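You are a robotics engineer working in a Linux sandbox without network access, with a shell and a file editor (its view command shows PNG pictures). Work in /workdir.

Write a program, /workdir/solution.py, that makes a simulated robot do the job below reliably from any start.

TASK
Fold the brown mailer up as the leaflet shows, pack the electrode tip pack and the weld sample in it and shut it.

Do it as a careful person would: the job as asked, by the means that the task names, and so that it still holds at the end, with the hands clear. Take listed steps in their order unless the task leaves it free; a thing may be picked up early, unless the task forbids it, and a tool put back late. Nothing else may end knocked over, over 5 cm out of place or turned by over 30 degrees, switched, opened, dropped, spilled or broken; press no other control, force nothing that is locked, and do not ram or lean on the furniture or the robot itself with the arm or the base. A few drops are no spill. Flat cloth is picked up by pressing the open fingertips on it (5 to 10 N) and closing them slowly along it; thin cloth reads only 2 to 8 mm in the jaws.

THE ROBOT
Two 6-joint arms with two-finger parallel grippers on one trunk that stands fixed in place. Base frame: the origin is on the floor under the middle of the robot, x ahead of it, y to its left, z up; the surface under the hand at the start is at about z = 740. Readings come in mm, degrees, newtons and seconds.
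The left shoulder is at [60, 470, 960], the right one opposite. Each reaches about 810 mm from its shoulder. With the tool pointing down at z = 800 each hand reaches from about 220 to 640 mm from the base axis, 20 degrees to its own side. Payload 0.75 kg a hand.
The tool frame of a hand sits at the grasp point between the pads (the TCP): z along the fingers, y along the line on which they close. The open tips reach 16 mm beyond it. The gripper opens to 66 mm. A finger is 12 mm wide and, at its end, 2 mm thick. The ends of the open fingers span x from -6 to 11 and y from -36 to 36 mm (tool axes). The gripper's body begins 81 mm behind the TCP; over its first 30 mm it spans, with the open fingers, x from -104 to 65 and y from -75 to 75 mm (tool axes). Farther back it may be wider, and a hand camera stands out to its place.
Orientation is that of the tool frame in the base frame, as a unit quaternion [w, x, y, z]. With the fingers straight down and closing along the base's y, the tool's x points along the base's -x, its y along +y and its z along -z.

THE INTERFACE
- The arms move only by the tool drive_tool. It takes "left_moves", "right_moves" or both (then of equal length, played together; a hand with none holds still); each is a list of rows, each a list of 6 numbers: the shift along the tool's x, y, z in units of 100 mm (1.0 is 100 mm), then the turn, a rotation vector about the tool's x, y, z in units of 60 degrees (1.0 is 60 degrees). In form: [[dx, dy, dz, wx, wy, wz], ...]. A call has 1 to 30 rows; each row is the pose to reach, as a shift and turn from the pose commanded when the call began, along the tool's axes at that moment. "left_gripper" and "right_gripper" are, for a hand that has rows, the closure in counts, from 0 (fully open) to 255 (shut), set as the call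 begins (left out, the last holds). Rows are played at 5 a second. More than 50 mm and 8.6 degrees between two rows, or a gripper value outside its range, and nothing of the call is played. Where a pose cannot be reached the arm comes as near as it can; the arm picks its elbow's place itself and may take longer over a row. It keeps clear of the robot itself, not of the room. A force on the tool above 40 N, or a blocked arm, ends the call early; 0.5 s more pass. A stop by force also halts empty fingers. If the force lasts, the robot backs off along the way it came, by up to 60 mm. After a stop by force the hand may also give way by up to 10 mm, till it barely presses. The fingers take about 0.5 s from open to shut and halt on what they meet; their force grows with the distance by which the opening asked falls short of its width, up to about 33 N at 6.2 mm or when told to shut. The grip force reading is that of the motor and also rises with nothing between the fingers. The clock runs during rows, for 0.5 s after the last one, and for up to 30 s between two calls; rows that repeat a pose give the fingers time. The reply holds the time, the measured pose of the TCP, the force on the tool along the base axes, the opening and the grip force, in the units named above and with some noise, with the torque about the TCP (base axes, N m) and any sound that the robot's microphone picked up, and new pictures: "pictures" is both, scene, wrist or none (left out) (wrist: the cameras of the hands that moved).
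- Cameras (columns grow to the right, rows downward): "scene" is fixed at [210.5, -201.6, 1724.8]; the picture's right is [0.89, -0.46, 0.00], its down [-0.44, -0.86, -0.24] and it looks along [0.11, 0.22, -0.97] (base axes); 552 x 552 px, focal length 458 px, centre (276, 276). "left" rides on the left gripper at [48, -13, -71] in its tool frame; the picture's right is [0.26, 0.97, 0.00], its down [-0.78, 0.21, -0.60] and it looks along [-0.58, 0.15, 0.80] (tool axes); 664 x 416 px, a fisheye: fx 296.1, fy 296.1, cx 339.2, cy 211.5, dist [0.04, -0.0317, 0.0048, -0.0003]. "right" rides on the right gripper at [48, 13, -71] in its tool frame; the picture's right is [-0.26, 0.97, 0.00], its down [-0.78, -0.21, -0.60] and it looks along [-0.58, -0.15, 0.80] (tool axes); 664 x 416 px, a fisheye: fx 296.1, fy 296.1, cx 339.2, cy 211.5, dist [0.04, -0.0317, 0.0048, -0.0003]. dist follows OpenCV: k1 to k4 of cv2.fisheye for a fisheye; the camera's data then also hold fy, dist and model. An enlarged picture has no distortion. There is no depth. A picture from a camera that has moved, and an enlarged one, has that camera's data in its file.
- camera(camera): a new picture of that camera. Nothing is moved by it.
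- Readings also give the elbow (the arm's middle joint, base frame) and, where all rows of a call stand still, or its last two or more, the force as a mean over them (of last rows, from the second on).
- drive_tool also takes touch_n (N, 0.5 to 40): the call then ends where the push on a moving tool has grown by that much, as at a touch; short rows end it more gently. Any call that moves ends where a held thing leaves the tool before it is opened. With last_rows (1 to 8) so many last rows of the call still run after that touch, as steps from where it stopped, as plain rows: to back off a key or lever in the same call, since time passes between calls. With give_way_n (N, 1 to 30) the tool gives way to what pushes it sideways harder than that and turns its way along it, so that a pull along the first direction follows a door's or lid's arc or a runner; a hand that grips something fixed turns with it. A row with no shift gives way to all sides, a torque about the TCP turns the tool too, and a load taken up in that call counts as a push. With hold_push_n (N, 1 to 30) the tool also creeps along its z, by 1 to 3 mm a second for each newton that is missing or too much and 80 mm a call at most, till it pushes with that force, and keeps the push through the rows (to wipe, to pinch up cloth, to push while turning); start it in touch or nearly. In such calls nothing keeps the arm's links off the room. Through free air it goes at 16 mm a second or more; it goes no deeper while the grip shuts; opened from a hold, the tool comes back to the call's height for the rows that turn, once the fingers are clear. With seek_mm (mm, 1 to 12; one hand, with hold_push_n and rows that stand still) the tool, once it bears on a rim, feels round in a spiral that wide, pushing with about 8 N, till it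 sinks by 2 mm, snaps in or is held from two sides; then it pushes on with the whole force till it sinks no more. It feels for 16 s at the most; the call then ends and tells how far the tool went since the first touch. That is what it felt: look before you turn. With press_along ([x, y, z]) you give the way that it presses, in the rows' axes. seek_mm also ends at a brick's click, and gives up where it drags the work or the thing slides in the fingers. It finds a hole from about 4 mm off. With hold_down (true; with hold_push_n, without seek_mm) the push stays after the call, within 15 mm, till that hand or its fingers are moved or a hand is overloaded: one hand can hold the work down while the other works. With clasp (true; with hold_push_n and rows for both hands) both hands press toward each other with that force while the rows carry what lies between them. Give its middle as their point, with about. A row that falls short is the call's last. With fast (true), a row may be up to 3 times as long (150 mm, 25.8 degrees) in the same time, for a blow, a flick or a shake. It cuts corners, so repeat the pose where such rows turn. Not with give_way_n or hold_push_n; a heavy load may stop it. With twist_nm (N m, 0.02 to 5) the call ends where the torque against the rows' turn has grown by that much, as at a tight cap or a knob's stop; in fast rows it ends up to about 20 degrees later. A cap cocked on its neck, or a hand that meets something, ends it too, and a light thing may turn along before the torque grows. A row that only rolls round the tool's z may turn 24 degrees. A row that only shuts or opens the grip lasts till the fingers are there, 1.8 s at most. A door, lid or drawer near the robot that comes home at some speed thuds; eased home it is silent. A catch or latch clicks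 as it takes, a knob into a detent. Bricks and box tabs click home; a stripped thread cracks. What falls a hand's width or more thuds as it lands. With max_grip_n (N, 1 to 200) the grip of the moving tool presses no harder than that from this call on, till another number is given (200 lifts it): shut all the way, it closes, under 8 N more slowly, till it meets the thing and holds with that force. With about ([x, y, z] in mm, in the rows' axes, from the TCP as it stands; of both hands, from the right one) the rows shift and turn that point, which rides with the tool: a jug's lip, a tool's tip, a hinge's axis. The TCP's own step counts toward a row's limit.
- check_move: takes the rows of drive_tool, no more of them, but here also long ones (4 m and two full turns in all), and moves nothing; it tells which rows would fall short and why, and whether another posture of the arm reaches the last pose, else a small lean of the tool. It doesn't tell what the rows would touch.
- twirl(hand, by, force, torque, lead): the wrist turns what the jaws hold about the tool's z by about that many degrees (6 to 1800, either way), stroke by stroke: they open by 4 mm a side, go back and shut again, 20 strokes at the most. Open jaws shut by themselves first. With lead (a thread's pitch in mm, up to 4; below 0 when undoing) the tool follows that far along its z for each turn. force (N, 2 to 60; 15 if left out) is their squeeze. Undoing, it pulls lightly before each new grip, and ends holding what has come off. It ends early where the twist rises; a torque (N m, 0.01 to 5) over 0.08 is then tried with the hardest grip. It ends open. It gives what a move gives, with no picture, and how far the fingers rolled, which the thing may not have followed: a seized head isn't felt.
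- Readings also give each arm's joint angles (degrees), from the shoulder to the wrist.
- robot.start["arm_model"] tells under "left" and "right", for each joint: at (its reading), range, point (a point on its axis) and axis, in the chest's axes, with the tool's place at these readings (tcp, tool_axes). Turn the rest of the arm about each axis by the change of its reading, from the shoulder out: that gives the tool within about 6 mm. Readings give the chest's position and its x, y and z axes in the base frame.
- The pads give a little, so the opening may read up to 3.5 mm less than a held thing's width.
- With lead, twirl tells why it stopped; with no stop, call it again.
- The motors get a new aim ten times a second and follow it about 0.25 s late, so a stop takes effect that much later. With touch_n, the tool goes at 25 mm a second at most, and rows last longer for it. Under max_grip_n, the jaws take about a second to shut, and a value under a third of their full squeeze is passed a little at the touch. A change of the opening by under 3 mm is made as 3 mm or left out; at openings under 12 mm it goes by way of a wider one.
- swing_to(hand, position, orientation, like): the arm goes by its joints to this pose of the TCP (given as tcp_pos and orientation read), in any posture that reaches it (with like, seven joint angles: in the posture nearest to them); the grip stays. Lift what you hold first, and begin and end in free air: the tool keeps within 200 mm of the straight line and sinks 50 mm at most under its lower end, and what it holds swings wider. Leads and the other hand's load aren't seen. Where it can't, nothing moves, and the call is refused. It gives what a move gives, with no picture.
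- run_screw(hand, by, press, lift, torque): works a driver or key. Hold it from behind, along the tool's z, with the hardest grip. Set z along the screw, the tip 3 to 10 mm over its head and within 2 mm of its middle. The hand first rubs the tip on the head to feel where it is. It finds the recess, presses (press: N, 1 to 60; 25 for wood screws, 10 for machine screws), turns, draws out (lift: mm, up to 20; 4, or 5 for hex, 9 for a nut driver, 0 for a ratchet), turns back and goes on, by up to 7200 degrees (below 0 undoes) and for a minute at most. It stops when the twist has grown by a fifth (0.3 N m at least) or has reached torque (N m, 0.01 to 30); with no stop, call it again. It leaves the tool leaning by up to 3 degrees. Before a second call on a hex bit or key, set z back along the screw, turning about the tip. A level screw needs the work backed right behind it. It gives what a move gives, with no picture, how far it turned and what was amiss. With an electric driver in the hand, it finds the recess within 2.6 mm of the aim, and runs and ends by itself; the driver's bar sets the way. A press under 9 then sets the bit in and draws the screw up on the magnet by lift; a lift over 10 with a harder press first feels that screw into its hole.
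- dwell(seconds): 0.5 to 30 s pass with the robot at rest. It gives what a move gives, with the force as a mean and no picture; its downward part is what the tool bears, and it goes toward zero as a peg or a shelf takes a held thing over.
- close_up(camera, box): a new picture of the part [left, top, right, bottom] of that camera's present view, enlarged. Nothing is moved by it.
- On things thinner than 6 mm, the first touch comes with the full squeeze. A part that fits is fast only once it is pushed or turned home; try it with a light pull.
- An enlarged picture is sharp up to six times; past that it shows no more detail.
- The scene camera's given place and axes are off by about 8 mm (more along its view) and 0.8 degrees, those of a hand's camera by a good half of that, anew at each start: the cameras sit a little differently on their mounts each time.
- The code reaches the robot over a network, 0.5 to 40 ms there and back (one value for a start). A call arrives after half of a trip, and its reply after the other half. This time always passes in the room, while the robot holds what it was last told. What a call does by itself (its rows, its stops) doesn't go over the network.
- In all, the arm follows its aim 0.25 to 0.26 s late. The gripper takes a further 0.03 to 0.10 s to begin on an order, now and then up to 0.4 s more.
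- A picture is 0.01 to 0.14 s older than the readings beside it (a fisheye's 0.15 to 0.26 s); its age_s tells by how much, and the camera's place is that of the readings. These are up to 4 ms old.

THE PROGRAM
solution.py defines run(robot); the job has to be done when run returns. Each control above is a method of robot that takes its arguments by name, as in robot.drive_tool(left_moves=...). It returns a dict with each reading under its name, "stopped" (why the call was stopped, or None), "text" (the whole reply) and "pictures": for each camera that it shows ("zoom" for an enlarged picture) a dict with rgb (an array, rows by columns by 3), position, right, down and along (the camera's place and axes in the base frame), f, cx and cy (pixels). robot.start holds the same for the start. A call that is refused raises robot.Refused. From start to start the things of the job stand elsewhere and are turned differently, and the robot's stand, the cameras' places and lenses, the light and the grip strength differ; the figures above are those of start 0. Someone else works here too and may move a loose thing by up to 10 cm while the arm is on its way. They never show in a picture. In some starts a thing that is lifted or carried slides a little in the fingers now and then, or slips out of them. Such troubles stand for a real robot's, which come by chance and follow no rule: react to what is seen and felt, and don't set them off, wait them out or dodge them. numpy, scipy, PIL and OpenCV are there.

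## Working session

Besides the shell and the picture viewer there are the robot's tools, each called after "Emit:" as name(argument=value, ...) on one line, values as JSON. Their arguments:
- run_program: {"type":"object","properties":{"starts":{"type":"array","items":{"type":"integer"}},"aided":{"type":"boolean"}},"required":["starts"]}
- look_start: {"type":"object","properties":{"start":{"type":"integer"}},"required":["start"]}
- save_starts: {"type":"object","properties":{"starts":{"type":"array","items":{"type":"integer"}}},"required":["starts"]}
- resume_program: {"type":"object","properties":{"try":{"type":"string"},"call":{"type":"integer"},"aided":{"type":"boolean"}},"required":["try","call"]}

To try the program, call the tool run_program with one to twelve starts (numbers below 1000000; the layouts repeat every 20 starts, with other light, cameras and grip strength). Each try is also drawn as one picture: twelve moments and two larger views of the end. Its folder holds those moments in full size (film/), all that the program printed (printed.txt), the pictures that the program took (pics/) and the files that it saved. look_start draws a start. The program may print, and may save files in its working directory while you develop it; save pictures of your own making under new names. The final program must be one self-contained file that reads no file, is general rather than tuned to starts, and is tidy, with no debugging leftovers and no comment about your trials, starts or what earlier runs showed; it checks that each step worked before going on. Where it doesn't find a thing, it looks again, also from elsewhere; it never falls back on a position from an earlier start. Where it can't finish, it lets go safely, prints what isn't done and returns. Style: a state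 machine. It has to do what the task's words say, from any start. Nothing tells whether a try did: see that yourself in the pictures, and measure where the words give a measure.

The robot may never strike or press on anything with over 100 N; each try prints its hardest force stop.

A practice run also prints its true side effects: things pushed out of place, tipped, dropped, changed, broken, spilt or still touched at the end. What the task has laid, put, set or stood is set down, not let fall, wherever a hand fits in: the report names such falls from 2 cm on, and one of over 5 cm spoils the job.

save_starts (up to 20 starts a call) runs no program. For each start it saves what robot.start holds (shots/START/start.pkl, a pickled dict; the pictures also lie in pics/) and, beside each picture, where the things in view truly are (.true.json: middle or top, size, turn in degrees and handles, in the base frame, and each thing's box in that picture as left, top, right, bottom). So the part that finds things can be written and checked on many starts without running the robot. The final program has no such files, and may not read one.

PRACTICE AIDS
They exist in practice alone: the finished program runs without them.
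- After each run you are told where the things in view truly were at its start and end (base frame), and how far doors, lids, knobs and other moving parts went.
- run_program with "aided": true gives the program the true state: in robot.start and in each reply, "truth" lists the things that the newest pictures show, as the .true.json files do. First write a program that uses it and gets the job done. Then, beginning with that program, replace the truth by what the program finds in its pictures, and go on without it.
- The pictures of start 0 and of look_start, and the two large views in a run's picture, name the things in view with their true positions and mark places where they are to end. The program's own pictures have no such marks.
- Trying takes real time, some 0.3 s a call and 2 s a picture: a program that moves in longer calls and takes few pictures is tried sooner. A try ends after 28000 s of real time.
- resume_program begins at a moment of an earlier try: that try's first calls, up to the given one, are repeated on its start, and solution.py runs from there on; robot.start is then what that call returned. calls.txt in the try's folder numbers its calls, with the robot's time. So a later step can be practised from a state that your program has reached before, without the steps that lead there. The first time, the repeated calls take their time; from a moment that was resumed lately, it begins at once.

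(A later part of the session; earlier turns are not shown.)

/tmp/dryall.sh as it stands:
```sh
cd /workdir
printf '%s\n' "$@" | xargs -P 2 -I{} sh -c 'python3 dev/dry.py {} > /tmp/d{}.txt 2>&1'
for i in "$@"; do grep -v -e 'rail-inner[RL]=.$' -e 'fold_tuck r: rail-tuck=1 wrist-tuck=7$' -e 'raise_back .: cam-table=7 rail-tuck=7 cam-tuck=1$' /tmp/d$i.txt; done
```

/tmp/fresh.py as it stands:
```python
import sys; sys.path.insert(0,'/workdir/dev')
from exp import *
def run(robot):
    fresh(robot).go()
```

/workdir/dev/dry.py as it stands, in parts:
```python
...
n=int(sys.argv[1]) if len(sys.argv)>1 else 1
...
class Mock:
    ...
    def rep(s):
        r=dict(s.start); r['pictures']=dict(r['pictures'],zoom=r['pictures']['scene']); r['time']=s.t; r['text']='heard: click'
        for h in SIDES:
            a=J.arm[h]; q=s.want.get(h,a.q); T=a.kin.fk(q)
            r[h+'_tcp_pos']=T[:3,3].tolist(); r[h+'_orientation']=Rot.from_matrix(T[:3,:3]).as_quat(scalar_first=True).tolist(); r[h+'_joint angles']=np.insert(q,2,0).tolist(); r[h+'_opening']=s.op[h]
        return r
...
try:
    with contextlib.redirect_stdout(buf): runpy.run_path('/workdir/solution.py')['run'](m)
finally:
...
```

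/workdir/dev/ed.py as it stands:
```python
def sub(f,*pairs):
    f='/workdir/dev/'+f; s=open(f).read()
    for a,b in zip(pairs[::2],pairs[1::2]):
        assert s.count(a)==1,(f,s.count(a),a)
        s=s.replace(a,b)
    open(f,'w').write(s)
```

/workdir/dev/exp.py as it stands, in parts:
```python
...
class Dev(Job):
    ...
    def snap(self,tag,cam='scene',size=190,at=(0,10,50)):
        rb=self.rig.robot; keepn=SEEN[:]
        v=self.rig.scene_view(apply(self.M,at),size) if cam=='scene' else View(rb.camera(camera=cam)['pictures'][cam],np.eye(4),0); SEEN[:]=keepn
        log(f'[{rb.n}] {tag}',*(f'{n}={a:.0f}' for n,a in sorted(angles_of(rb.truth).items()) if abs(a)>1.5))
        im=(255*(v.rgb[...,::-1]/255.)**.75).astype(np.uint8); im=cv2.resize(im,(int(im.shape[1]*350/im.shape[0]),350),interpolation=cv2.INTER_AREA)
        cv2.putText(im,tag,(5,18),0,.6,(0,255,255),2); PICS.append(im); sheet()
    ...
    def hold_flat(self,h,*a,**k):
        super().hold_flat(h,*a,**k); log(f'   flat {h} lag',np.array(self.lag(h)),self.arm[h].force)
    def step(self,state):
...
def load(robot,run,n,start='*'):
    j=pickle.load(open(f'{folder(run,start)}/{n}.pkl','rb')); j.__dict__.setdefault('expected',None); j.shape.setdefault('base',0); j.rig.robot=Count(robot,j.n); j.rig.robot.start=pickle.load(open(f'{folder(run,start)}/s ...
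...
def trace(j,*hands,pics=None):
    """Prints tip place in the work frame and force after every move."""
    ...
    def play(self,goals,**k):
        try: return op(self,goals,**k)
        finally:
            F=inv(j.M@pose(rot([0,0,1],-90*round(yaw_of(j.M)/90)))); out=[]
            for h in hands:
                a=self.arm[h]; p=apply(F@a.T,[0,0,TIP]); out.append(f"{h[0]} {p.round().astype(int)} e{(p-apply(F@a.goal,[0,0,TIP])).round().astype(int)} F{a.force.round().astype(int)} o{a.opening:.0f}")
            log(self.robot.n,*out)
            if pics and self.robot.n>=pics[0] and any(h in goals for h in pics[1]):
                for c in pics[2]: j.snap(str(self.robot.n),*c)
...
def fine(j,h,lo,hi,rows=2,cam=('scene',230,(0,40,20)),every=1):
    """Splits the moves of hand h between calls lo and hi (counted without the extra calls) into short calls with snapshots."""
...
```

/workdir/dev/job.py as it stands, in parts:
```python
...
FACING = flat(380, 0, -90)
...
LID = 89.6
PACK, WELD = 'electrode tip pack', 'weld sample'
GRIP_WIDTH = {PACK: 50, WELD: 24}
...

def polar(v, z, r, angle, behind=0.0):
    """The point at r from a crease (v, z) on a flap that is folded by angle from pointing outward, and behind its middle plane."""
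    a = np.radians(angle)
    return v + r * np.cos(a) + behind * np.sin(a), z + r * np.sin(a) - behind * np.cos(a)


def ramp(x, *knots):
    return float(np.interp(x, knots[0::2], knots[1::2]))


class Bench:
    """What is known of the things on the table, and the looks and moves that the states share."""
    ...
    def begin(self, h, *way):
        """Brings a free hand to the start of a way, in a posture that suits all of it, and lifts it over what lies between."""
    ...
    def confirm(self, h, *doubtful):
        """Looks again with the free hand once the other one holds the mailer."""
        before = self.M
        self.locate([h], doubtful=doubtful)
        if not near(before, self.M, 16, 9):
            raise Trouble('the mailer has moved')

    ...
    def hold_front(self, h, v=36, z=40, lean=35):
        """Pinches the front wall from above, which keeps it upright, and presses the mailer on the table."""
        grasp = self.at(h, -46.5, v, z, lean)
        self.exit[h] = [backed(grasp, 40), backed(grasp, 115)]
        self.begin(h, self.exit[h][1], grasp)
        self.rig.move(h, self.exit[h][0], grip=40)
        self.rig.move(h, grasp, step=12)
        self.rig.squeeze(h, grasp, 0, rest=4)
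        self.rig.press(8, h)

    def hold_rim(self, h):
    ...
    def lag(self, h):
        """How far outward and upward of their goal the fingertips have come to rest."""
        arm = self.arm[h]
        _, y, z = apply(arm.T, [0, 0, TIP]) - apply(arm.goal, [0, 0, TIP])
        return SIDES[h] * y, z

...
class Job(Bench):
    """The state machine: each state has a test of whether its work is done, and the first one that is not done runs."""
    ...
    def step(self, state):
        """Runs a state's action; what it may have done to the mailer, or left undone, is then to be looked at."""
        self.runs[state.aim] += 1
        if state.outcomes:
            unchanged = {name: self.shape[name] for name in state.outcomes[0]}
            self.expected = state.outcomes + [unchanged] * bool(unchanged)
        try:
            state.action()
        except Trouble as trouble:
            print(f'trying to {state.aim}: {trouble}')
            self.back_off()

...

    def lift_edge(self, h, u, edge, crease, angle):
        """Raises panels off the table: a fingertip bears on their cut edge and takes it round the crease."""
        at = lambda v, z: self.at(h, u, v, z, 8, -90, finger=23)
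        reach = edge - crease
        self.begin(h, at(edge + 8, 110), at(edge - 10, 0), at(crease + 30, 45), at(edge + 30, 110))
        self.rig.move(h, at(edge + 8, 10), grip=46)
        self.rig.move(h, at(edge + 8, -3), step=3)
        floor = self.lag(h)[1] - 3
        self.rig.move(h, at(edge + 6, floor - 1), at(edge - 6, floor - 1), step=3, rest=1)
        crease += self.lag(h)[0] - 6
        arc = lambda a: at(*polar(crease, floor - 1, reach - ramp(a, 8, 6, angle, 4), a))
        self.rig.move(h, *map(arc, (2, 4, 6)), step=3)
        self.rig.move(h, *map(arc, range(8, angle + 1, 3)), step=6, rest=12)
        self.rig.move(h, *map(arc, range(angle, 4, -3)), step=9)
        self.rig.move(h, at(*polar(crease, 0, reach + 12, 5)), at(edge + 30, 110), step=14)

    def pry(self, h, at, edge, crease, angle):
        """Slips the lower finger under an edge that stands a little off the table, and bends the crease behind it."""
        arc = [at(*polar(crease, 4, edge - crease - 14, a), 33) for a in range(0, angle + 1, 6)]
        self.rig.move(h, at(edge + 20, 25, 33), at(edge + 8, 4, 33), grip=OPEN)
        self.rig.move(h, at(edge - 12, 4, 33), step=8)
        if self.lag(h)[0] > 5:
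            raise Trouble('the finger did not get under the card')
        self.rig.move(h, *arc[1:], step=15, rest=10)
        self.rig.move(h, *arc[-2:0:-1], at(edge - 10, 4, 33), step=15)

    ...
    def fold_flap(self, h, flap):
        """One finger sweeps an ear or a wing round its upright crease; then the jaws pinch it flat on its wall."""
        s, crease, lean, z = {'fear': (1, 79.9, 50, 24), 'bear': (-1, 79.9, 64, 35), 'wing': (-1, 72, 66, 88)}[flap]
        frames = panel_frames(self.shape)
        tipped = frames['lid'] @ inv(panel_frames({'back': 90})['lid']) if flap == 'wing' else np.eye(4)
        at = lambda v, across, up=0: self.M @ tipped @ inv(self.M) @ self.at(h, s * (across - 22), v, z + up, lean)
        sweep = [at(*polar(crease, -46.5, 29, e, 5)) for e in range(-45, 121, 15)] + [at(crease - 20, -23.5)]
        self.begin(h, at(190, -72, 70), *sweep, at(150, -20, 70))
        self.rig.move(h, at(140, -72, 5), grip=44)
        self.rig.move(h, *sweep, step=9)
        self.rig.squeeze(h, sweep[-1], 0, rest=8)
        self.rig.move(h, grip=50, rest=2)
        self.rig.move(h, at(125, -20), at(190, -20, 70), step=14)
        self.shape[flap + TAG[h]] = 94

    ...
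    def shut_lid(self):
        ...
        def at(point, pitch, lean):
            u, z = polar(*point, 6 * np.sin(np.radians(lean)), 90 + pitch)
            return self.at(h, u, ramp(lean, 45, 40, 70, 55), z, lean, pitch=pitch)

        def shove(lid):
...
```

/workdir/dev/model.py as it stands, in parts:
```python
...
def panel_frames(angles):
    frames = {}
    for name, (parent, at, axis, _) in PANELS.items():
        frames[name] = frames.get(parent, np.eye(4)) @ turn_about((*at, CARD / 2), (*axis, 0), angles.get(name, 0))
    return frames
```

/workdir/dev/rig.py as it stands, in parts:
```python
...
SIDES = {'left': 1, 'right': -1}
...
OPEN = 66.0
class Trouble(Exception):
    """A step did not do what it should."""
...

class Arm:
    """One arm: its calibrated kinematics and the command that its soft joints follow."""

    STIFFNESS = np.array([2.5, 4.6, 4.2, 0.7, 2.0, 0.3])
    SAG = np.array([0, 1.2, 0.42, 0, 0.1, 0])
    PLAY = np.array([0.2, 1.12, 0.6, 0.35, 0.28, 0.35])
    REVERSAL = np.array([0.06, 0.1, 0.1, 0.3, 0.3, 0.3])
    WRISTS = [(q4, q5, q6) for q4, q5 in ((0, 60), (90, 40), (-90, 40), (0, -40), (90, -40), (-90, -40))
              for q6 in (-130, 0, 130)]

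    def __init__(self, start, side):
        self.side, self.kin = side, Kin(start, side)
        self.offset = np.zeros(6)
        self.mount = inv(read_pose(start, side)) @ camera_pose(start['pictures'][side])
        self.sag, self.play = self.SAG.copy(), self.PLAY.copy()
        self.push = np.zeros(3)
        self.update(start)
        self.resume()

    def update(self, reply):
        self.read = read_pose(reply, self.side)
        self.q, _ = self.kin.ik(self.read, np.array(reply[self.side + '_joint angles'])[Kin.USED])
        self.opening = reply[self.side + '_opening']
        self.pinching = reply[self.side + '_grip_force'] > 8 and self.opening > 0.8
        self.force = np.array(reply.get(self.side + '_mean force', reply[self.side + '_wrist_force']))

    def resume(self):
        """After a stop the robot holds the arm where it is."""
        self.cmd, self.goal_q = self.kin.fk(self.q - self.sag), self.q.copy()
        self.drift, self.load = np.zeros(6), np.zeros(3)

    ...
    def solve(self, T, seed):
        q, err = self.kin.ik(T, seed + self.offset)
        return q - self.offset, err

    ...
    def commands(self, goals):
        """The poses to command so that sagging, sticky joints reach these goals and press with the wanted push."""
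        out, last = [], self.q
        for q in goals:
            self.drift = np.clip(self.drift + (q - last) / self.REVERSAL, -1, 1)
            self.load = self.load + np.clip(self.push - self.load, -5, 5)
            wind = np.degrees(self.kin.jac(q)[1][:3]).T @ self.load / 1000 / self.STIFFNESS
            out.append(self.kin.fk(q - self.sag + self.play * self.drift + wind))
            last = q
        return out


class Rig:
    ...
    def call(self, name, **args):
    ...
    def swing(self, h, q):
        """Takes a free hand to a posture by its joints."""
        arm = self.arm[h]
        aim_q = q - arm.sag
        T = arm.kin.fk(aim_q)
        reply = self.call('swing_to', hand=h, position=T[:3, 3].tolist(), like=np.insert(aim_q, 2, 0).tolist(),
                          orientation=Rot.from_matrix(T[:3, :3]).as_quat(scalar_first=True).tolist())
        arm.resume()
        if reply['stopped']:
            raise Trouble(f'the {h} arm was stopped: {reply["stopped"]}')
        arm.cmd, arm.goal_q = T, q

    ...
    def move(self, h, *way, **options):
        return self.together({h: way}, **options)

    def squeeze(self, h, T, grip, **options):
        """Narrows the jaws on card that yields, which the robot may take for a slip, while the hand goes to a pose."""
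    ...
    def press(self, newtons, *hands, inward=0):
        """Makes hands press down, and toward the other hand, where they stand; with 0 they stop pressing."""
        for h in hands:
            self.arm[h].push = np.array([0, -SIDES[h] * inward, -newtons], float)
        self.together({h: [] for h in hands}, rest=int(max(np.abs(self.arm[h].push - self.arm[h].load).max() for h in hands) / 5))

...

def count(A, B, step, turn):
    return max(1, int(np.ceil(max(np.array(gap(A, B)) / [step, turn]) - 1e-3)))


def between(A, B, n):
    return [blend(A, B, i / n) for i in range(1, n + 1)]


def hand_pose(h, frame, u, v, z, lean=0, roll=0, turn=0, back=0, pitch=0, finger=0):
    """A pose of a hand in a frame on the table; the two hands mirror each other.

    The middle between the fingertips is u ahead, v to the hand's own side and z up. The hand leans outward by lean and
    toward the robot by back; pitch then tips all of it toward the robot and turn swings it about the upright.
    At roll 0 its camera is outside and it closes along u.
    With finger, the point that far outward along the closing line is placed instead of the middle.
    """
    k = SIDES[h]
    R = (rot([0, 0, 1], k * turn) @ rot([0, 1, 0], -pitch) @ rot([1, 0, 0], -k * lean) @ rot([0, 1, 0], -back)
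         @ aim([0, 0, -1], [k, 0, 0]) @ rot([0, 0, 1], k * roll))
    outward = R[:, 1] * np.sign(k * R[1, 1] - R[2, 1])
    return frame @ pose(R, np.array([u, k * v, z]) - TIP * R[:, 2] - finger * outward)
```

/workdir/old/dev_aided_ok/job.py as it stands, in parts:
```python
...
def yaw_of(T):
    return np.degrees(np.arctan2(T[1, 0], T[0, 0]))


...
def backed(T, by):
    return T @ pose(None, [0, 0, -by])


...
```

View /workdir/view/a.png

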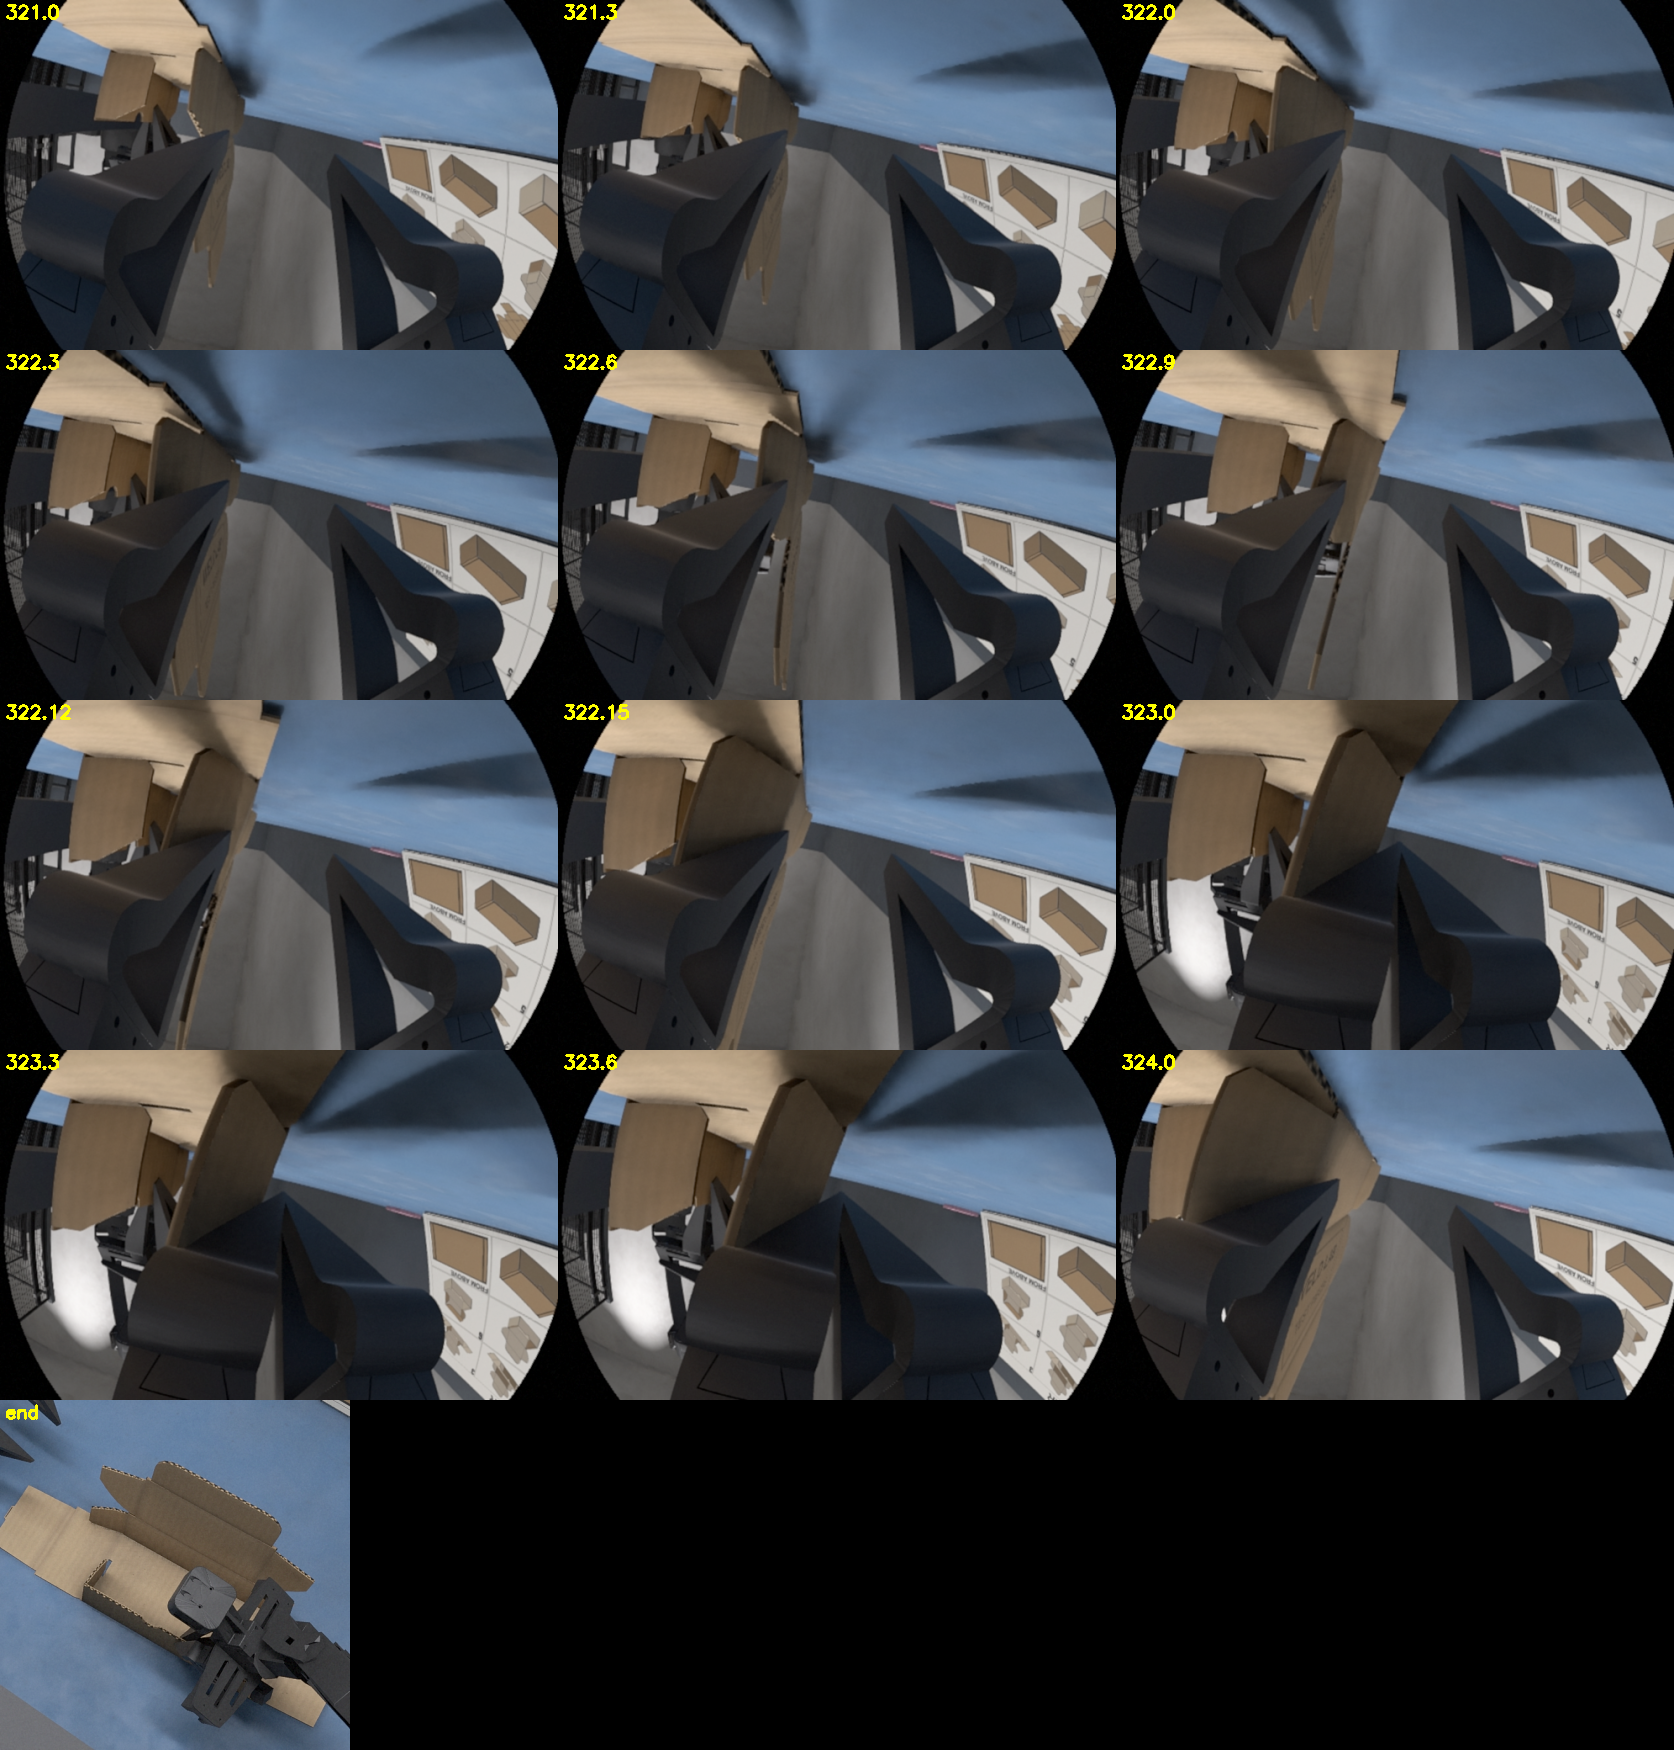

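```bash
cd /workdir; cat > /tmp/e1.py <<'E'
import sys; sys.path.insert(0,'/workdir/dev')
from ed import sub
sub('job.py',
'''        s, crease, lean, z = {'fear': (1, 79.9, 50, 24), 'bear': (-1, 79.9, 64, 35), 'wing': (-1, 72, 66, 88)}[flap]
        frames = panel_frames(self.shape)
        tipped = frames['lid'] @ inv(panel_frames({'back': 90})['lid']) if flap == 'wing' else np.eye(4)
        at = lambda v, across, up=0: self.M @ tipped @ inv(self.M) @ self.at(h, s * (across - 22), v, z + up, lean)
        sweep = [at(*polar(crease, -46.5, 29, e, 5)) for e in range(-45, 121, 15)] + [at(crease - 20, -23.5)]
        self.begin(h, at(190, -72, 70), *sweep, at(150, -20, 70))
        self.rig.move(h, at(140, -72, 5), grip=44)
''','''        s, crease, heights, leans = FLAPS[flap]
        tipped = panel_frames(self.shape)['lid'] @ inv(panel_frames({'back': 90})['lid']) if flap == 'wing' else np.eye(4)

        def at(v, across, up=0, angle=90):
            z, lean = (np.interp(angle, (0, 75), ends) for ends in (heights, leans))
            return self.M @ tipped @ inv(self.M) @ self.at(h, s * (across - 22), v, z + up, lean)
        sweep = [at(*polar(crease, -46.5, 29, a, 5), 0, a) for a in range(-45, 121, 15)] + [at(crease - 20, -23.5)]
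        self.begin(h, at(190, -72, 70, 0), *sweep, at(150, -20, 70))
        self.rig.move(h, at(140, -72, 5, 0), grip=44)
''',
'''PACK, WELD = ''','''# For each kind of flap: the side it is swept from, its crease, and the finger's heights and leans before and after.
# The finger climbs on a back ear, or the back wall would tip forward and jam the ear on the floor.
FLAPS = {'fear': (1, 79.9, (24, 24), (50, 50)), 'bear': (-1, 79.9, (23, 36), (56, 64)), 'wing': (-1, 72, (88, 88), (66, 66))}
PACK, WELD = ''',
'''        self.rig.move(h, at(edge + 20, 25, 33), at(edge + 8, 4, 33), grip=OPEN)
        self.rig.move(h, at(edge - 12, 4, 33), step=8)
        if self.lag(h)[0] > 5:
''','''        self.rig.move(h, at(edge + 20, 25, 33), at(edge + 12, 11, 33), grip=OPEN)
        floor = self.feel_floor(h, at(edge + 12, -2, 33)) - 2
        self.rig.move(h, at(edge + 10, floor, 33), at(edge - 14, floor, 33), step=5)
        if self.lag(h)[0] > 8:
''',
'''        self.rig.move(h, at(edge + 8, -3), step=3)
        floor = self.lag(h)[1] - 3
''','''        floor = self.feel_floor(h, at(edge + 8, -3)) - 3
''',
'''step=6, rest=12)
''','''step=6, rest=2)
        self.rig.call('dwell', seconds=10)
''',
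'''    def lift_edge(self''','''    def feel_floor(self, h, T):
        """Lowers a fingertip toward a pose just under the table's top and tells how far above that it stays."""
        self.rig.move(h, T, step=3)
        return self.lag(h)[1]

    def lift_edge(self''',
'''        """Pinches the front wall from above, which keeps it upright, and presses the mailer on the table."""
        grasp = self.at(h, -46.5, v, z, lean)
        self.exit[h] = [backed(grasp, 40), backed(grasp, 115)]
        self.begin(h, self.exit[h][1], grasp)
        self.rig.move(h, self.exit[h][0], grip=40)
        self.rig.move(h, grasp, step=12)
        self.rig.squeeze(h, grasp, 0, rest=4)
        self.rig.press(8, h)
''','''        """Pinches the front wall from above, which keeps it upright, sets the mailer straight and presses it on the table."""
        grasp = self.at(h, -46.5, v, z, lean)
        straight = FACING @ inv(self.M) @ grasp
        self.begin(h, backed(grasp, 115), grasp, straight)
        self.rig.move(h, backed(grasp, 40), grip=40)
        self.rig.move(h, grasp, step=12)
        self.rig.squeeze(h, grasp, 0, rest=4)
        if not self.arm[h].pinching:
            raise Trouble('the jaws missed the front wall')
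        self.rig.move(h, straight, step=5, turn=2)
        self.M, self.exit[h] = FACING, [backed(straight, 40), backed(straight, 115)]
        self.rig.press(8, h)
''',
'''            return self.at(h, u, ramp(lean, 45, 40, 70, 55), z, lean, pitch=pitch)
''','''            return self.at(h, u, ramp(lean, 45, 40, 70, 55), z, lean, pitch=pitch, turn=SIDES[h] * (-89 - yaw_of(self.M)))
''')
E
python3 /tmp/e1.py; cat > solution.py <<'E'
import sys; sys.path.insert(0,'/workdir/dev')
from exp import *
def run(robot):
    j=load(robot,53,278,24); j.shape['bearL']=-12
    j.hold_front('right'); j.confirm('left'); n=j.rig.robot.n; trace(j,'left')
    fine(j,'left',n+3,n+4,3,('left',),1)
    j.fold_flap('left','bear')
    j.snap('end')
E
```

```text
(no output)
```

Emit:
resume_program(try="053_start24", call=278, aided=true)

```text
start 24: the program ran to its end; ended at 451 s after 31 calls; force stops 0; side effects: lab mailer front is still touched; picture: runs/056_start24/film.png
truly, at the start (base frame, mm): brown mailer middle [433.0, 127.0, 741.0], turned -34.0 degrees; electrode tip pack middle [250.0, -223.0, 748.0], turned -62.0 degrees; brown mailer inside top [435.0, 130.0, 743.0], turned -34.0 degrees; weld sample middle [353.0, 367.0, 748.0], turned 144.0 degrees; brown mailer front wall middle [391.0, 65.0, 741.0], turned to 0.0 degrees (shut 90.0, open 0.0); brown mailer right front ear middle [474.0, 10.0, 741.0], turned to -0.0 degrees (shut 90.0, open 0.0); brown mailer left lid wing middle [440.0, 303.0, 741.0], turned to 0.0 degrees (shut 90.0, open 0.0); brown mailer left front ear middle [309.0, 122.0, 741.0], turned to -0.0 degrees (shut 90.0, open 0.0); brown mailer left back ear middle [392.0, 244.0, 741.0], turned to 0.0 degrees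 (shut 90.0, open 0.0); brown mailer right outer wall middle [526.0, 64.0, 741.0], turned to -0.0 degrees (shut 90.0, open 0.0); brown mailer lid middle [517.0, 251.0, 741.0], turned to -0.0 degrees (shut 90.0, open 0.0); brown mailer tuck flap middle [556.0, 309.0, 741.0], turned to -0.0 degrees (shut 90.0, open 0.0); brown mailer right wall top middle [553.0, 46.0, 741.0], turned to -0.0 degrees (shut 90.0, open 0.0); brown mailer back wall middle [476.0, 190.0, 741.0], turned to -0.0 degrees (shut 90.0, open 0.0); brown mailer left wall top middle [313.0, 208.0, 741.0], turned to -0.0 degrees (shut 90.0, open 0.0); brown mailer right inner wall middle [579.0, 28.0, 741.0], turned to -0.0 degrees (shut 90.0, open 0.0)
truly, at the end (base frame, mm): brown mailer middle [377.0, -1.0, 741.0], turned -88.0 degrees; electrode tip pack middle [401.0, -383.0, 748.0], turned -89.0 degrees; brown mailer inside top [381.0, -1.0, 743.0], turned -88.0 degrees; weld sample middle [398.0, 389.0, 748.0], turned 91.0 degrees; brown mailer front wall middle [330.0, -2.0, 770.0], turned to 89.2 degrees (shut 90.0, open 0.0); brown mailer right front ear middle [332.0, -102.0, 769.0], turned to -0.9 degrees (shut 90.0, open 0.0); brown mailer right outer wall middle [380.0, -113.0, 742.0], turned to 0.7 degrees (shut 90.0, open 0.0); brown mailer back wall middle [427.0, 0.0, 770.0], turned to 83.0 degrees (shut 90.0, open 0.0); brown mailer left lid wing middle [432.0, 93.0, 843.0], turned to 0.6 degrees (shut 90.0, open 0.0); brown mailer right back ear middle [433.0, -99.0, 768.0], turned to -12.1 degrees (shut 90.0, open 0.0); brown mailer left inner wall middle [372.0, 175.0, 742.0], turned to -0.1 degrees (shut 90.0, open 0.0); brown mailer lid middle [435.0, 1.0, 844.0], turned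 to 0.5 degrees (shut 90.0, open 0.0); brown mailer right wall top middle [381.0, -146.0, 742.0], turned to 0.2 degrees (shut 90.0, open 0.0); brown mailer right lid wing middle [438.0, -92.0, 843.0], turned to 0.4 degrees (shut 90.0, open 0.0); brown mailer left wall top middle [373.0, 144.0, 742.0], turned to 0.2 degrees (shut 90.0, open 0.0); brown mailer left front ear middle [327.0, 98.0, 769.0], turned to -0.9 degrees (shut 90.0, open 0.0)
truly, parts that move: brown mailer front wall turns from 90 (shut) to 0 (open) degrees: 0 at the start, -0.4 to 141.1 on the way, 89.2 at the end; brown mailer right front ear turns from 90 (shut) to 0 (open) degrees: -0 at the start, -13 to 0.1 on the way, -0.9 at the end; brown mailer left lid wing turns from 90 (shut) to 0 (open) degrees: 0 at the start, 0 to 0.6 on the way, 0.6 at the end; brown mailer left front ear turns from 90 (shut) to 0 (open) degrees: -0 at the start, -13 to 0.1 on the way, -0.9 at the end; brown mailer left back ear turns from 90 (shut) to 0 (open) degrees: 0 at the start, -26.4 to 172 on the way, 129.5 at the end; brown mailer right outer wall turns from 90 (shut) to 0 (open) degrees: -0 at the start, -0.3 to 2.5 on the way, 0.7 at the end; brown mailer lid turns from 90 (shut) to 0 (open) degrees: -0 at the start, -0.1 to 11.7 on the way, 0.5 at the end; brown mailer tuck flap turns from 90 (shut) to 0 (open) degrees: -0 at the start, -0 to 3.1 on the way, 1 at the end
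```

```bash
cd /workdir; cut -c1-150 runs/056_start24/log.txt
```

```text
   hold right o2.4 g22 lag [1.4 0.3]
   see[287] 2 (378,-3,-89) err [-0.9  0.1] 0.3
290 l [ 96 152  43] e[ 2  0 -1] F[-9  4  5] o44
[291] 290.0 back=81 bearL=-12 bearR=-12 front=89
292 l [ 96 140  27] e[ 2  0 -1] F[-8  4  5] o44
[293] 290.3 back=81 bearL=-12 bearR=-12 front=89
294 l [ 96 114  23] e[ 3  0 -2] F[-4  3  4] o44
[295] 291.0 back=81 bearL=-12 bearR=-12 front=89
296 l [ 89 103  21] e[ 2  0 -2] F[10 -5 -7] o44
[297] 291.3 back=83 bearL=-2 bearR=-12 front=89
298 l [ 68 111  23] e[ 2  1 -2] F[10 -4 -8] o44
[299] 291.6 back=91 bearL=12 bearR=-12 front=90
300 l [ 49 102  31] e[ 3  3 -2] F[ 7 -1 -6] o44
[301] 291.9 back=92 bearL=41 front=95
302 l [43 77 35] e[ 3  0 -1] F[-8  6  5] o44
[303] 291.12 back=82 bearL=103 bearR=-12 front=90
304 l [46 59 35] e[ 1 -1 -1] F[-9  6  6] o44
[305] 291.15 back=74 bearL=130 bearR=-12 front=89
306 l [44 59 35] e[-1 -1 -1] F[ 1 -3  2] o5
307 l [45 60 35] e[ 0  0 -1] F[ 2 -2 -2] o50
308 l [ 41 189 105] e[-1 -1 -1] F[ 8 -3 -7] o50
[309] end back=83 bearR=-12 front=89
```

```bash
cd /workdir; cp dev/geo.py /tmp/geo_old.py; cp dev/model.py /tmp/model_old.py
cat > dev/geo.py <<'E'
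import numpy as np
from scipy.spatial.transform import Rotation as Rot

# ---------------------------------------------------------------- geometry

TABLE = 740.0


def unit(v):
    v = np.asarray(v, float)
    return v / np.linalg.norm(v)


def rot(axis, degrees):
    x, y, z = unit(axis)
    K = np.array([[0, -z, y], [z, 0, -x], [-y, x, 0]])
    a = np.radians(degrees)
    return np.eye(3) + np.sin(a) * K + (1 - np.cos(a)) * K @ K


def pose(R=None, p=(0, 0, 0)):
    T = np.eye(4)
    if R is not None:
        T[:3, :3] = R
    T[:3, 3] = p
    return T


def inv(T):
    return pose(T[:3, :3].T, -T[:3, :3].T @ T[:3, 3])


def apply(T, P):
    return np.asarray(P, float) @ T[:3, :3].T + T[:3, 3]


def turn_about(point, axis, degrees):
    R = rot(axis, degrees)
    return pose(R, np.asarray(point, float) - R @ point)


def rotvec(R):
    return Rot.from_matrix(R).as_rotvec(degrees=True)


def from_rotvec(v):
    return Rot.from_rotvec(v, degrees=True).as_matrix()


def nudge(x):
    """The small motion with the rotation vector x[:3] and the shift x[3:]."""
    return pose(from_rotvec(x[:3]), x[3:])


def blend(A, B, s):
    R = A[:3, :3] @ from_rotvec(s * rotvec(A[:3, :3].T @ B[:3, :3]))
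    return pose(R, A[:3, 3] + s * (B[:3, 3] - A[:3, 3]))


def between(A, B, n):
    """The n evenly spaced poses that lead from A to B."""
    return [blend(A, B, i / n) for i in range(1, n + 1)]


def gap(A, B):
    """The distance and the angle between two poses."""
    return np.linalg.norm(A[:3, 3] - B[:3, 3]), np.linalg.norm(rotvec(A[:3, :3].T @ B[:3, :3]))


def near(A, B, mm, degrees):
    return bool(np.all(np.array(gap(A, B)) < [mm, degrees]))


def count(A, B, mm, degrees):
    """How many steps of at most this size lead from A to B."""
    return max(1, int(np.ceil(max(np.array(gap(A, B)) / [mm, degrees]) - 1e-3)))


def yaw_of(T):
    return np.degrees(np.arctan2(T[1, 0], T[0, 0]))


def wrap(angle, period=360):
    return (angle + period / 2) % period - period / 2


def flat(x, y, yaw, z=TABLE):
    """The pose of a thing that lies on the table."""
    return pose(rot([0, 0, 1], yaw), [x, y, z])


def raised(T, by):
    return pose(None, [0, 0, by]) @ T


def backed(T, by):
    return T @ pose(None, [0, 0, -by])


def polar(v, z, r, angle, behind=0.0):
    """The point at r from a crease (v, z) on a flap folded by angle from pointing outward, and behind its middle plane."""
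    a = np.radians(angle)
    return v + r * np.cos(a) + behind * np.sin(a), z + r * np.sin(a) - behind * np.cos(a)


def ramp(x, *knots):
    """The value at x of the broken line through knots, which are given as x0, y0, x1, y1, ..."""
    return float(np.interp(x, knots[0::2], knots[1::2]))
E
cat > dev/model.py <<'E'
from geo import *

# ---------------------------------------------------------------- the mailer

CARD = 2.6
HINGE_RANGES = {'base': (0, 35), 'front': (0, 130), 'back': (0, 130), 'lid': (-70, 95), 'outer': (0, 95)}


def blank():
    """The panels of the flat blank, each as its parent, a point on its crease, the crease's axis and its outline.

    The origin is the middle of the base, and y points to the lid. The base itself may tilt about the back crease.
    """
    across = lambda half: half + [(-x, y) for x, y in reversed(half) if x]
    along = lambda half: half + [(x, -y) for x, y in reversed(half)]
    front = [(0, -93.3), (5.5, -94.8), (9.5, -98.8), (11, -104.3), (80.6, -104.3), (80.6, -46.5)]
    tuck = [(67.8, 194.1), (67.8, 223.5), (66.2, 232), (61.5, 239), (54.2, 243.6), (45.8, 245.2)]
    ear = [(80, 49.6), (118.6, 49.6), (122.6, 53.6), (122.6, 86.6), (97.6, 101.4), (80, 102.8)]
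    wing = [(72, 107), (80.5, 108), (88.5, 111), (97, 116.3), (105, 123.6), (113, 133.4), (121.2, 145),
            (121.2, 170.2), (72, 187.2)]
    panels = {
        'base': (None, (0, 46.5), (-1, 0), across([(83.2, -46.5), (83.2, 46.5)])),
        'front': ('base', (0, -46.5), (-1, 0), across(front)),
        'back': ('base', (0, 46.5), (1, 0), across([(80.6, 46.5), (80.6, 104.7)])),
        'lid': ('back', (0, 104.5), (1, 0), across([(73, 104.5), (73, 194.3)])),
        'tuck': ('lid', (0, 194.1), (1, 0), across(tuck)),
    }
    for tag, s in (('R', 1), ('L', -1)):
        for name, parent, crease, outline in (
                ('fear', 'front', 79.9, [(x, -y) for x, y in ear]),
                ('bear', 'back', 79.9, ear),
                ('wing', 'lid', 72, wing),
                ('outer', 'base', 83.2, along([(83.2, 46.6), (89, 47.9), (142.2, 47.9)])),
                ('top', 'outer' + tag, 141.3, along([(141.3, 43.9), (148.1, 43.6)])),
                ('inner', 'top' + tag, 148.1, along([(148.1, 43.6), (204.6, 40.8), (204.6, 9.6), (207.6, 8)]))):
            panels[name + tag] = (parent, (s * crease, 0), (0, -s), [(s * x, y) for x, y in outline])
    return panels


PANELS = blank()


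def panel_frames(shape):
    """The motion of each panel from its place in the flat blank; a shape gives the angle of every crease."""
    frames = {}
    for name, (parent, at, axis, _) in PANELS.items():
        frames[name] = frames.get(parent, np.eye(4)) @ turn_about((*at, CARD / 2), (*axis, 0), shape.get(name, 0))
    return frames
E
cat > /tmp/e2.py <<'E'
import sys; sys.path.insert(0,'/workdir/dev')
from ed import sub
sub('rig.py',
'''class Arm:
''','''def read_pose(reply, side):
    R = Rot.from_quat(reply[side + '_orientation'], scalar_first=True).as_matrix()
    return pose(R, reply[side + '_tcp_pos'])


class Kin:
    """The kinematics of an arm, over the six of its listed joints that move."""

    USED = [0, 1, 3, 4, 5, 6]

    def __init__(self, start, side):
        model = start['arm_model'][side]
        chest = pose(np.array(start['chest axes']).T, start['chest position'])
        self.at = np.array(model['at'])[self.USED]
        self.range = np.array(model['range'])[self.USED]
        self.point = apply(chest, np.array(model['point'])[self.USED])
        self.axis = np.array([unit(a) for a in np.array(model['axis'])[self.USED]]) @ chest[:3, :3].T
        self.home = chest @ pose(Rot.from_matrix(np.array(model['tool_axes']).T).as_matrix(), model['tcp'])

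    def chain(self, q):
        """The tool's pose, and a point and the axis of every joint."""
        T, points, axes = np.eye(4), [], []
        for point, axis, angle in zip(self.point, self.axis, np.asarray(q) - self.at):
            points.append(T[:3, :3] @ point + T[:3, 3])
            axes.append(T[:3, :3] @ axis)
            T = T @ turn_about(point, axis, angle)
        return T @ self.home, np.array(points), np.array(axes)

    def fk(self, q):
        return self.chain(q)[0]

    def jac(self, q):
        T, points, axes = self.chain(q)
        return T, np.vstack([np.radians(np.cross(axes, T[:3, 3] - points)).T, axes.T])

    def ik(self, T, q):
        """The joint angles near q that put the tool at T, and the error that is left."""
        q, weight = np.array(q, float), np.repeat([1.0, 3.0], 3)
        for _ in range(60):
            now, J = self.jac(q)
            error = np.r_[T[:3, 3] - now[:3, 3], rotvec(T[:3, :3] @ now[:3, :3].T)] * weight
            if np.linalg.norm(error) < 0.02:
                break
            J = J * weight[:, None]
            step = np.linalg.solve(J.T @ J + 1e-3 * np.eye(6), J.T @ error)
            q = np.clip(q + step * min(1, 20 / np.abs(step).max()), *self.range.T)
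        return q, np.linalg.norm(error)


class Arm:
''',
'''def count(A, B, step, turn):
    return max(1, int(np.ceil(max(np.array(gap(A, B)) / [step, turn]) - 1e-3)))


def between(A, B, n):
    return [blend(A, B, i / n) for i in range(1, n + 1)]


''','',
'''         @ aim([0, 0, -1], [k, 0, 0]) @ rot([0, 0, 1], k * roll))
''','''         @ np.array([[0, k, 0], [k, 0, 0], [0, 0, -1]]) @ rot([0, 0, 1], k * roll))
''',
'''        self.read = read_pose(reply, self.side)
        self.q, _ = self.kin.ik(self.read, np.array(reply[self.side + '_joint angles'])[Kin.USED])
''','''        self.q, _ = self.kin.ik(read_pose(reply, self.side), np.array(reply[self.side + '_joint angles'])[Kin.USED])
''',
'''        self.force = np.array(reply.get(self.side + '_mean force', reply[self.side + '_wrist_force']))
''','',
'''        self.sag, self.play = self.SAG.copy(), self.PLAY.copy()
''','',
'self.q - self.sag','self.q - self.SAG','q - self.sag + self.play','q - self.SAG + self.PLAY','q - arm.sag','q - arm.SAG')
sub('job.py','''def polar(v, z, r, angle, behind=0.0):
    """The point at r from a crease (v, z) on a flap that is folded by angle from pointing outward, and behind its middle plane."""
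    a = np.radians(angle)
    return v + r * np.cos(a) + behind * np.sin(a), z + r * np.sin(a) - behind * np.cos(a)


def ramp(x, *knots):
    return float(np.interp(x, knots[0::2], knots[1::2]))


''','',
'''        self.runs[state.aim] += 1
''','''        print(state.aim)
        self.runs[state.aim] += 1
''')
sub('exp.py',',self.arm[h].force)',')','F{a.force.round().astype(int)}',"F{np.array(self.robot.reply.get(h+'_wrist_force',[0])).round().astype(int)}")
sub('dry.py','a.sag','a.SAG')
E
python3 /tmp/e2.py; python3 - <<'E'
import sys; sys.path[:0]=['/workdir/dev','/tmp']
import model,model_old,geo_old,numpy as np
print(list(model.PANELS)==list(model_old.PANELS), all(model.PANELS[k]==model_old.PANELS[k] for k in model.PANELS))
for k in (1,-1): print(geo_old.aim([0,0,-1],[k,0,0]))
E
cat > dev/build.py <<'E'
"""Joins the parts into solution.py."""
import re
HEAD = '''"""Folds the brown mailer, packs the electrode tip pack and the weld sample in it and shuts it.

The job is a state machine (Job.states). After every action the cameras measure the mailer's pose and the angles of its
creases by fitting a model of the blank to its outline; the first state whose work is not done then runs.
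Lengths are in millimetres and angles in degrees; poses are 4 x 4 matrices in the robot's base frame.
"""
from collections import Counter
from contextlib import suppress
from functools import partial
from typing import Callable, NamedTuple

import cv2
import numpy as np
from scipy.ndimage import map_coordinates
from scipy.optimize import least_squares
from scipy.spatial import cKDTree
from scipy.spatial.transform import Rotation as Rot
'''
parts = []
for name in ('geo', 'model', 'see', 'rig', 'job'):
    text = open(f'/workdir/dev/{name}.py').read()
    parts.append(re.sub(r'^(from \S+ import .*|import .*)\n', '', text, flags=re.M).strip())
open('/workdir/solution.py', 'w').write(HEAD + '\n' + '\n\n\n'.join(parts) + '\n')
E
cp /tmp/fresh.py solution.py; bash /tmp/dryall.sh 1 2 3 8; python3 dev/build.py; python3 -m pyflakes solution.py; wc solution.py; awk 'length>130' solution.py | wc -l
```

```text
True True
[[-0.  1.  0.]
 [ 1.  0.  0.]
 [ 0.  0. -1.]]
[[-0. -1.  0.]
 [-1.  0.  0.]
 [-0.  0. -1.]]
1 445s ! TROUBLE fold the left ears the jaws missed the front wall ! TROUBLE fold the right ears the jaws missed the front wall ! TROUBLE lock the right side wall the jaws missed the front wall ! TROUBLE lock the right side wall the jaws missed the front wall ! again lock the right side wall ! TROUBLE lock the left side wall the jaws missed the front wall ! TROUBLE lock the left side wall the jaws missed the front wall ! again lock the left side wall ! TROUBLE fold the left wing the jaws missed the front wall ! TROUBLE fold the right wing the jaws missed the front wall ! TROUBLE fold the tuck flap the jaws missed the front wall
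   inspect/locate l: ~finger-front=0 ~finger-fearL=5 ~finger-outerL=5 ~finger-innerL=2
   inspect/locate r: ~finger-front=0 ~finger-fearR=5 ~finger-outerR=5 ~finger-innerR=2
   raise_back l: cam-table=7 rail-tuck=2 cam-tuck=2
   drag r: d405-lid=1 d405-tuck=0 d405-wingL=8 wrist-lid=5 wrist-tuck=2 rail-wingL=7
2 438s ! TROUBLE fold the left ears the jaws missed the front wall ! TROUBLE fold the right ears the jaws missed the front wall ! TROUBLE lock the right side wall the jaws missed the front wall ! TROUBLE lock the right side wall the jaws missed the front wall ! again lock the right side wall ! TROUBLE lock the left side wall the jaws missed the front wall ! TROUBLE lock the left side wall the jaws missed the front wall ! again lock the left side wall ! TROUBLE fold the left wing the jaws missed the front wall ! TROUBLE fold the right wing the jaws missed the front wall ! TROUBLE fold the tuck flap the jaws missed the front wall
   inspect/locate l: ~finger-front=0 ~finger-fearL=5 ~finger-outerL=5 ~finger-innerL=2
   inspect/locate r: ~finger-front=0 ~finger-fearR=5 ~finger-outerR=5 ~finger-innerR=2
   raise_back l: cam-table=7 rail-tuck=2 cam-tuck=2
   drag r: d405-lid=1 d405-tuck=0 d405-wingL=8 wrist-tuck=8
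3 438s ! TROUBLE fold the left ears the jaws missed the front wall ! TROUBLE fold the right ears the jaws missed the front wall ! TROUBLE lock the right side wall the jaws missed the front wall ! TROUBLE lock the right side wall the jaws missed the front wall ! again lock the right side wall ! TROUBLE lock the left side wall the jaws missed the front wall ! TROUBLE lock the left side wall the jaws missed the front wall ! again lock the left side wall ! TROUBLE fold the left wing the jaws missed the front wall ! TROUBLE fold the right wing the jaws missed the front wall ! TROUBLE fold the tuck flap the jaws missed the front wall
   inspect/locate r: ~finger-front=0 ~finger-fearR=5 ~finger-outerR=5 ~finger-innerR=2
   inspect/locate l: ~finger-front=0 ~finger-fearL=5 ~finger-outerL=5 ~finger-innerL=2
   raise_back l: cam-table=7 rail-tuck=2 cam-tuck=2
   drag r: d405-lid=1 d405-tuck=0 d405-wingL=8 wrist-lid=5 wrist-tuck=2 rail-wingL=7
8 439s ! TROUBLE fold the left ears the jaws missed the front wall ! TROUBLE fold the right ears the jaws missed the front wall ! TROUBLE lock the right side wall the jaws missed the front wall ! TROUBLE lock the right side wall the jaws missed the front wall ! again lock the right side wall ! TROUBLE lock the left side wall the jaws missed the front wall ! TROUBLE lock the left side wall the jaws missed the front wall ! again lock the left side wall ! TROUBLE fold the left wing the jaws missed the front wall ! TROUBLE fold the right wing the jaws missed the front wall ! TROUBLE fold the tuck flap the jaws missed the front wall
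   inspect/locate r: ~finger-front=0 ~finger-fearR=5 ~finger-outerR=5 ~finger-innerR=2
   inspect/locate l: ~finger-front=0 ~finger-fearL=5 ~finger-outerL=5 ~finger-innerL=2
   raise_back r: cam-table=7 rail-tuck=2 cam-tuck=2
   drag l: d405-lid=1 d405-tuck=0 d405-wingR=8 wrist-lid=5 wrist-tuck=2 rail-wingR=7
 1360  8603 66603 solution.py
11
python3.13: No module named pyflakes
```

```bash
cd /workdir; python3 - <<'E'
import sys; sys.path.insert(0,'dev')
from ed import sub
sub('dry.py',"r[h+'_opening']=s.op[h]","r[h+'_opening']=max(s.op[h],2); r[h+'_grip_force']=20*(s.op[h]<1)")
E
cp /tmp/fresh.py solution.py; bash /tmp/dryall.sh 0 5; python3 dev/build.py; python3 -c "
import ast,builtins,runpy
g=runpy.run_path('solution.py'); t=ast.parse(open('solution.py').read())
names={n.id for n in ast.walk(t) if isinstance(n,ast.Name)}|{n.attr for n in ast.walk(t) if isinstance(n,ast.Attribute)}
loads={n.id for n in ast.walk(t) if isinstance(n,ast.Name) and isinstance(n.ctx,ast.Load)}|{n.attr for n in ast.walk(t) if isinstance(n,ast.Attribute)and isinstance(n.ctx,ast.Load)}
print('unused',[k for k in g if k not in loads and not k.startswith('__')],[n.name for n in ast.walk(t) if isinstance(n,ast.FunctionDef) and n.name not in loads])
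bound={n.id for n in ast.walk(t) if isinstance(n,ast.Name) and not isinstance(n.ctx,ast.Load)}|{a.arg for a in ast.walk(t) if isinstance(a,ast.arg)}|{n.name for n in ast.walk(t) if isinstance(n,(ast.FunctionDef,ast.ExceptHandler))}
print('undefined',{n.id for n in ast.walk(t) if isinstance(n,ast.Name)}-bound-set(g)-set(dir(builtins)))
"
```

```text
0 673s
   raise_back r: cam-table=7 rail-tuck=2 cam-tuck=2
   drag l: d405-lid=1 d405-tuck=0 d405-wingR=8 wrist-lid=5 wrist-tuck=2 rail-wingR=7
5 669s
   park/pick r: rail-plate=13
   raise_back l: cam-table=7 rail-tuck=2 cam-tuck=2
   drag r: d405-lid=1 d405-tuck=0 d405-wingL=8 wrist-tuck=8
unused [] []
undefined set()
```

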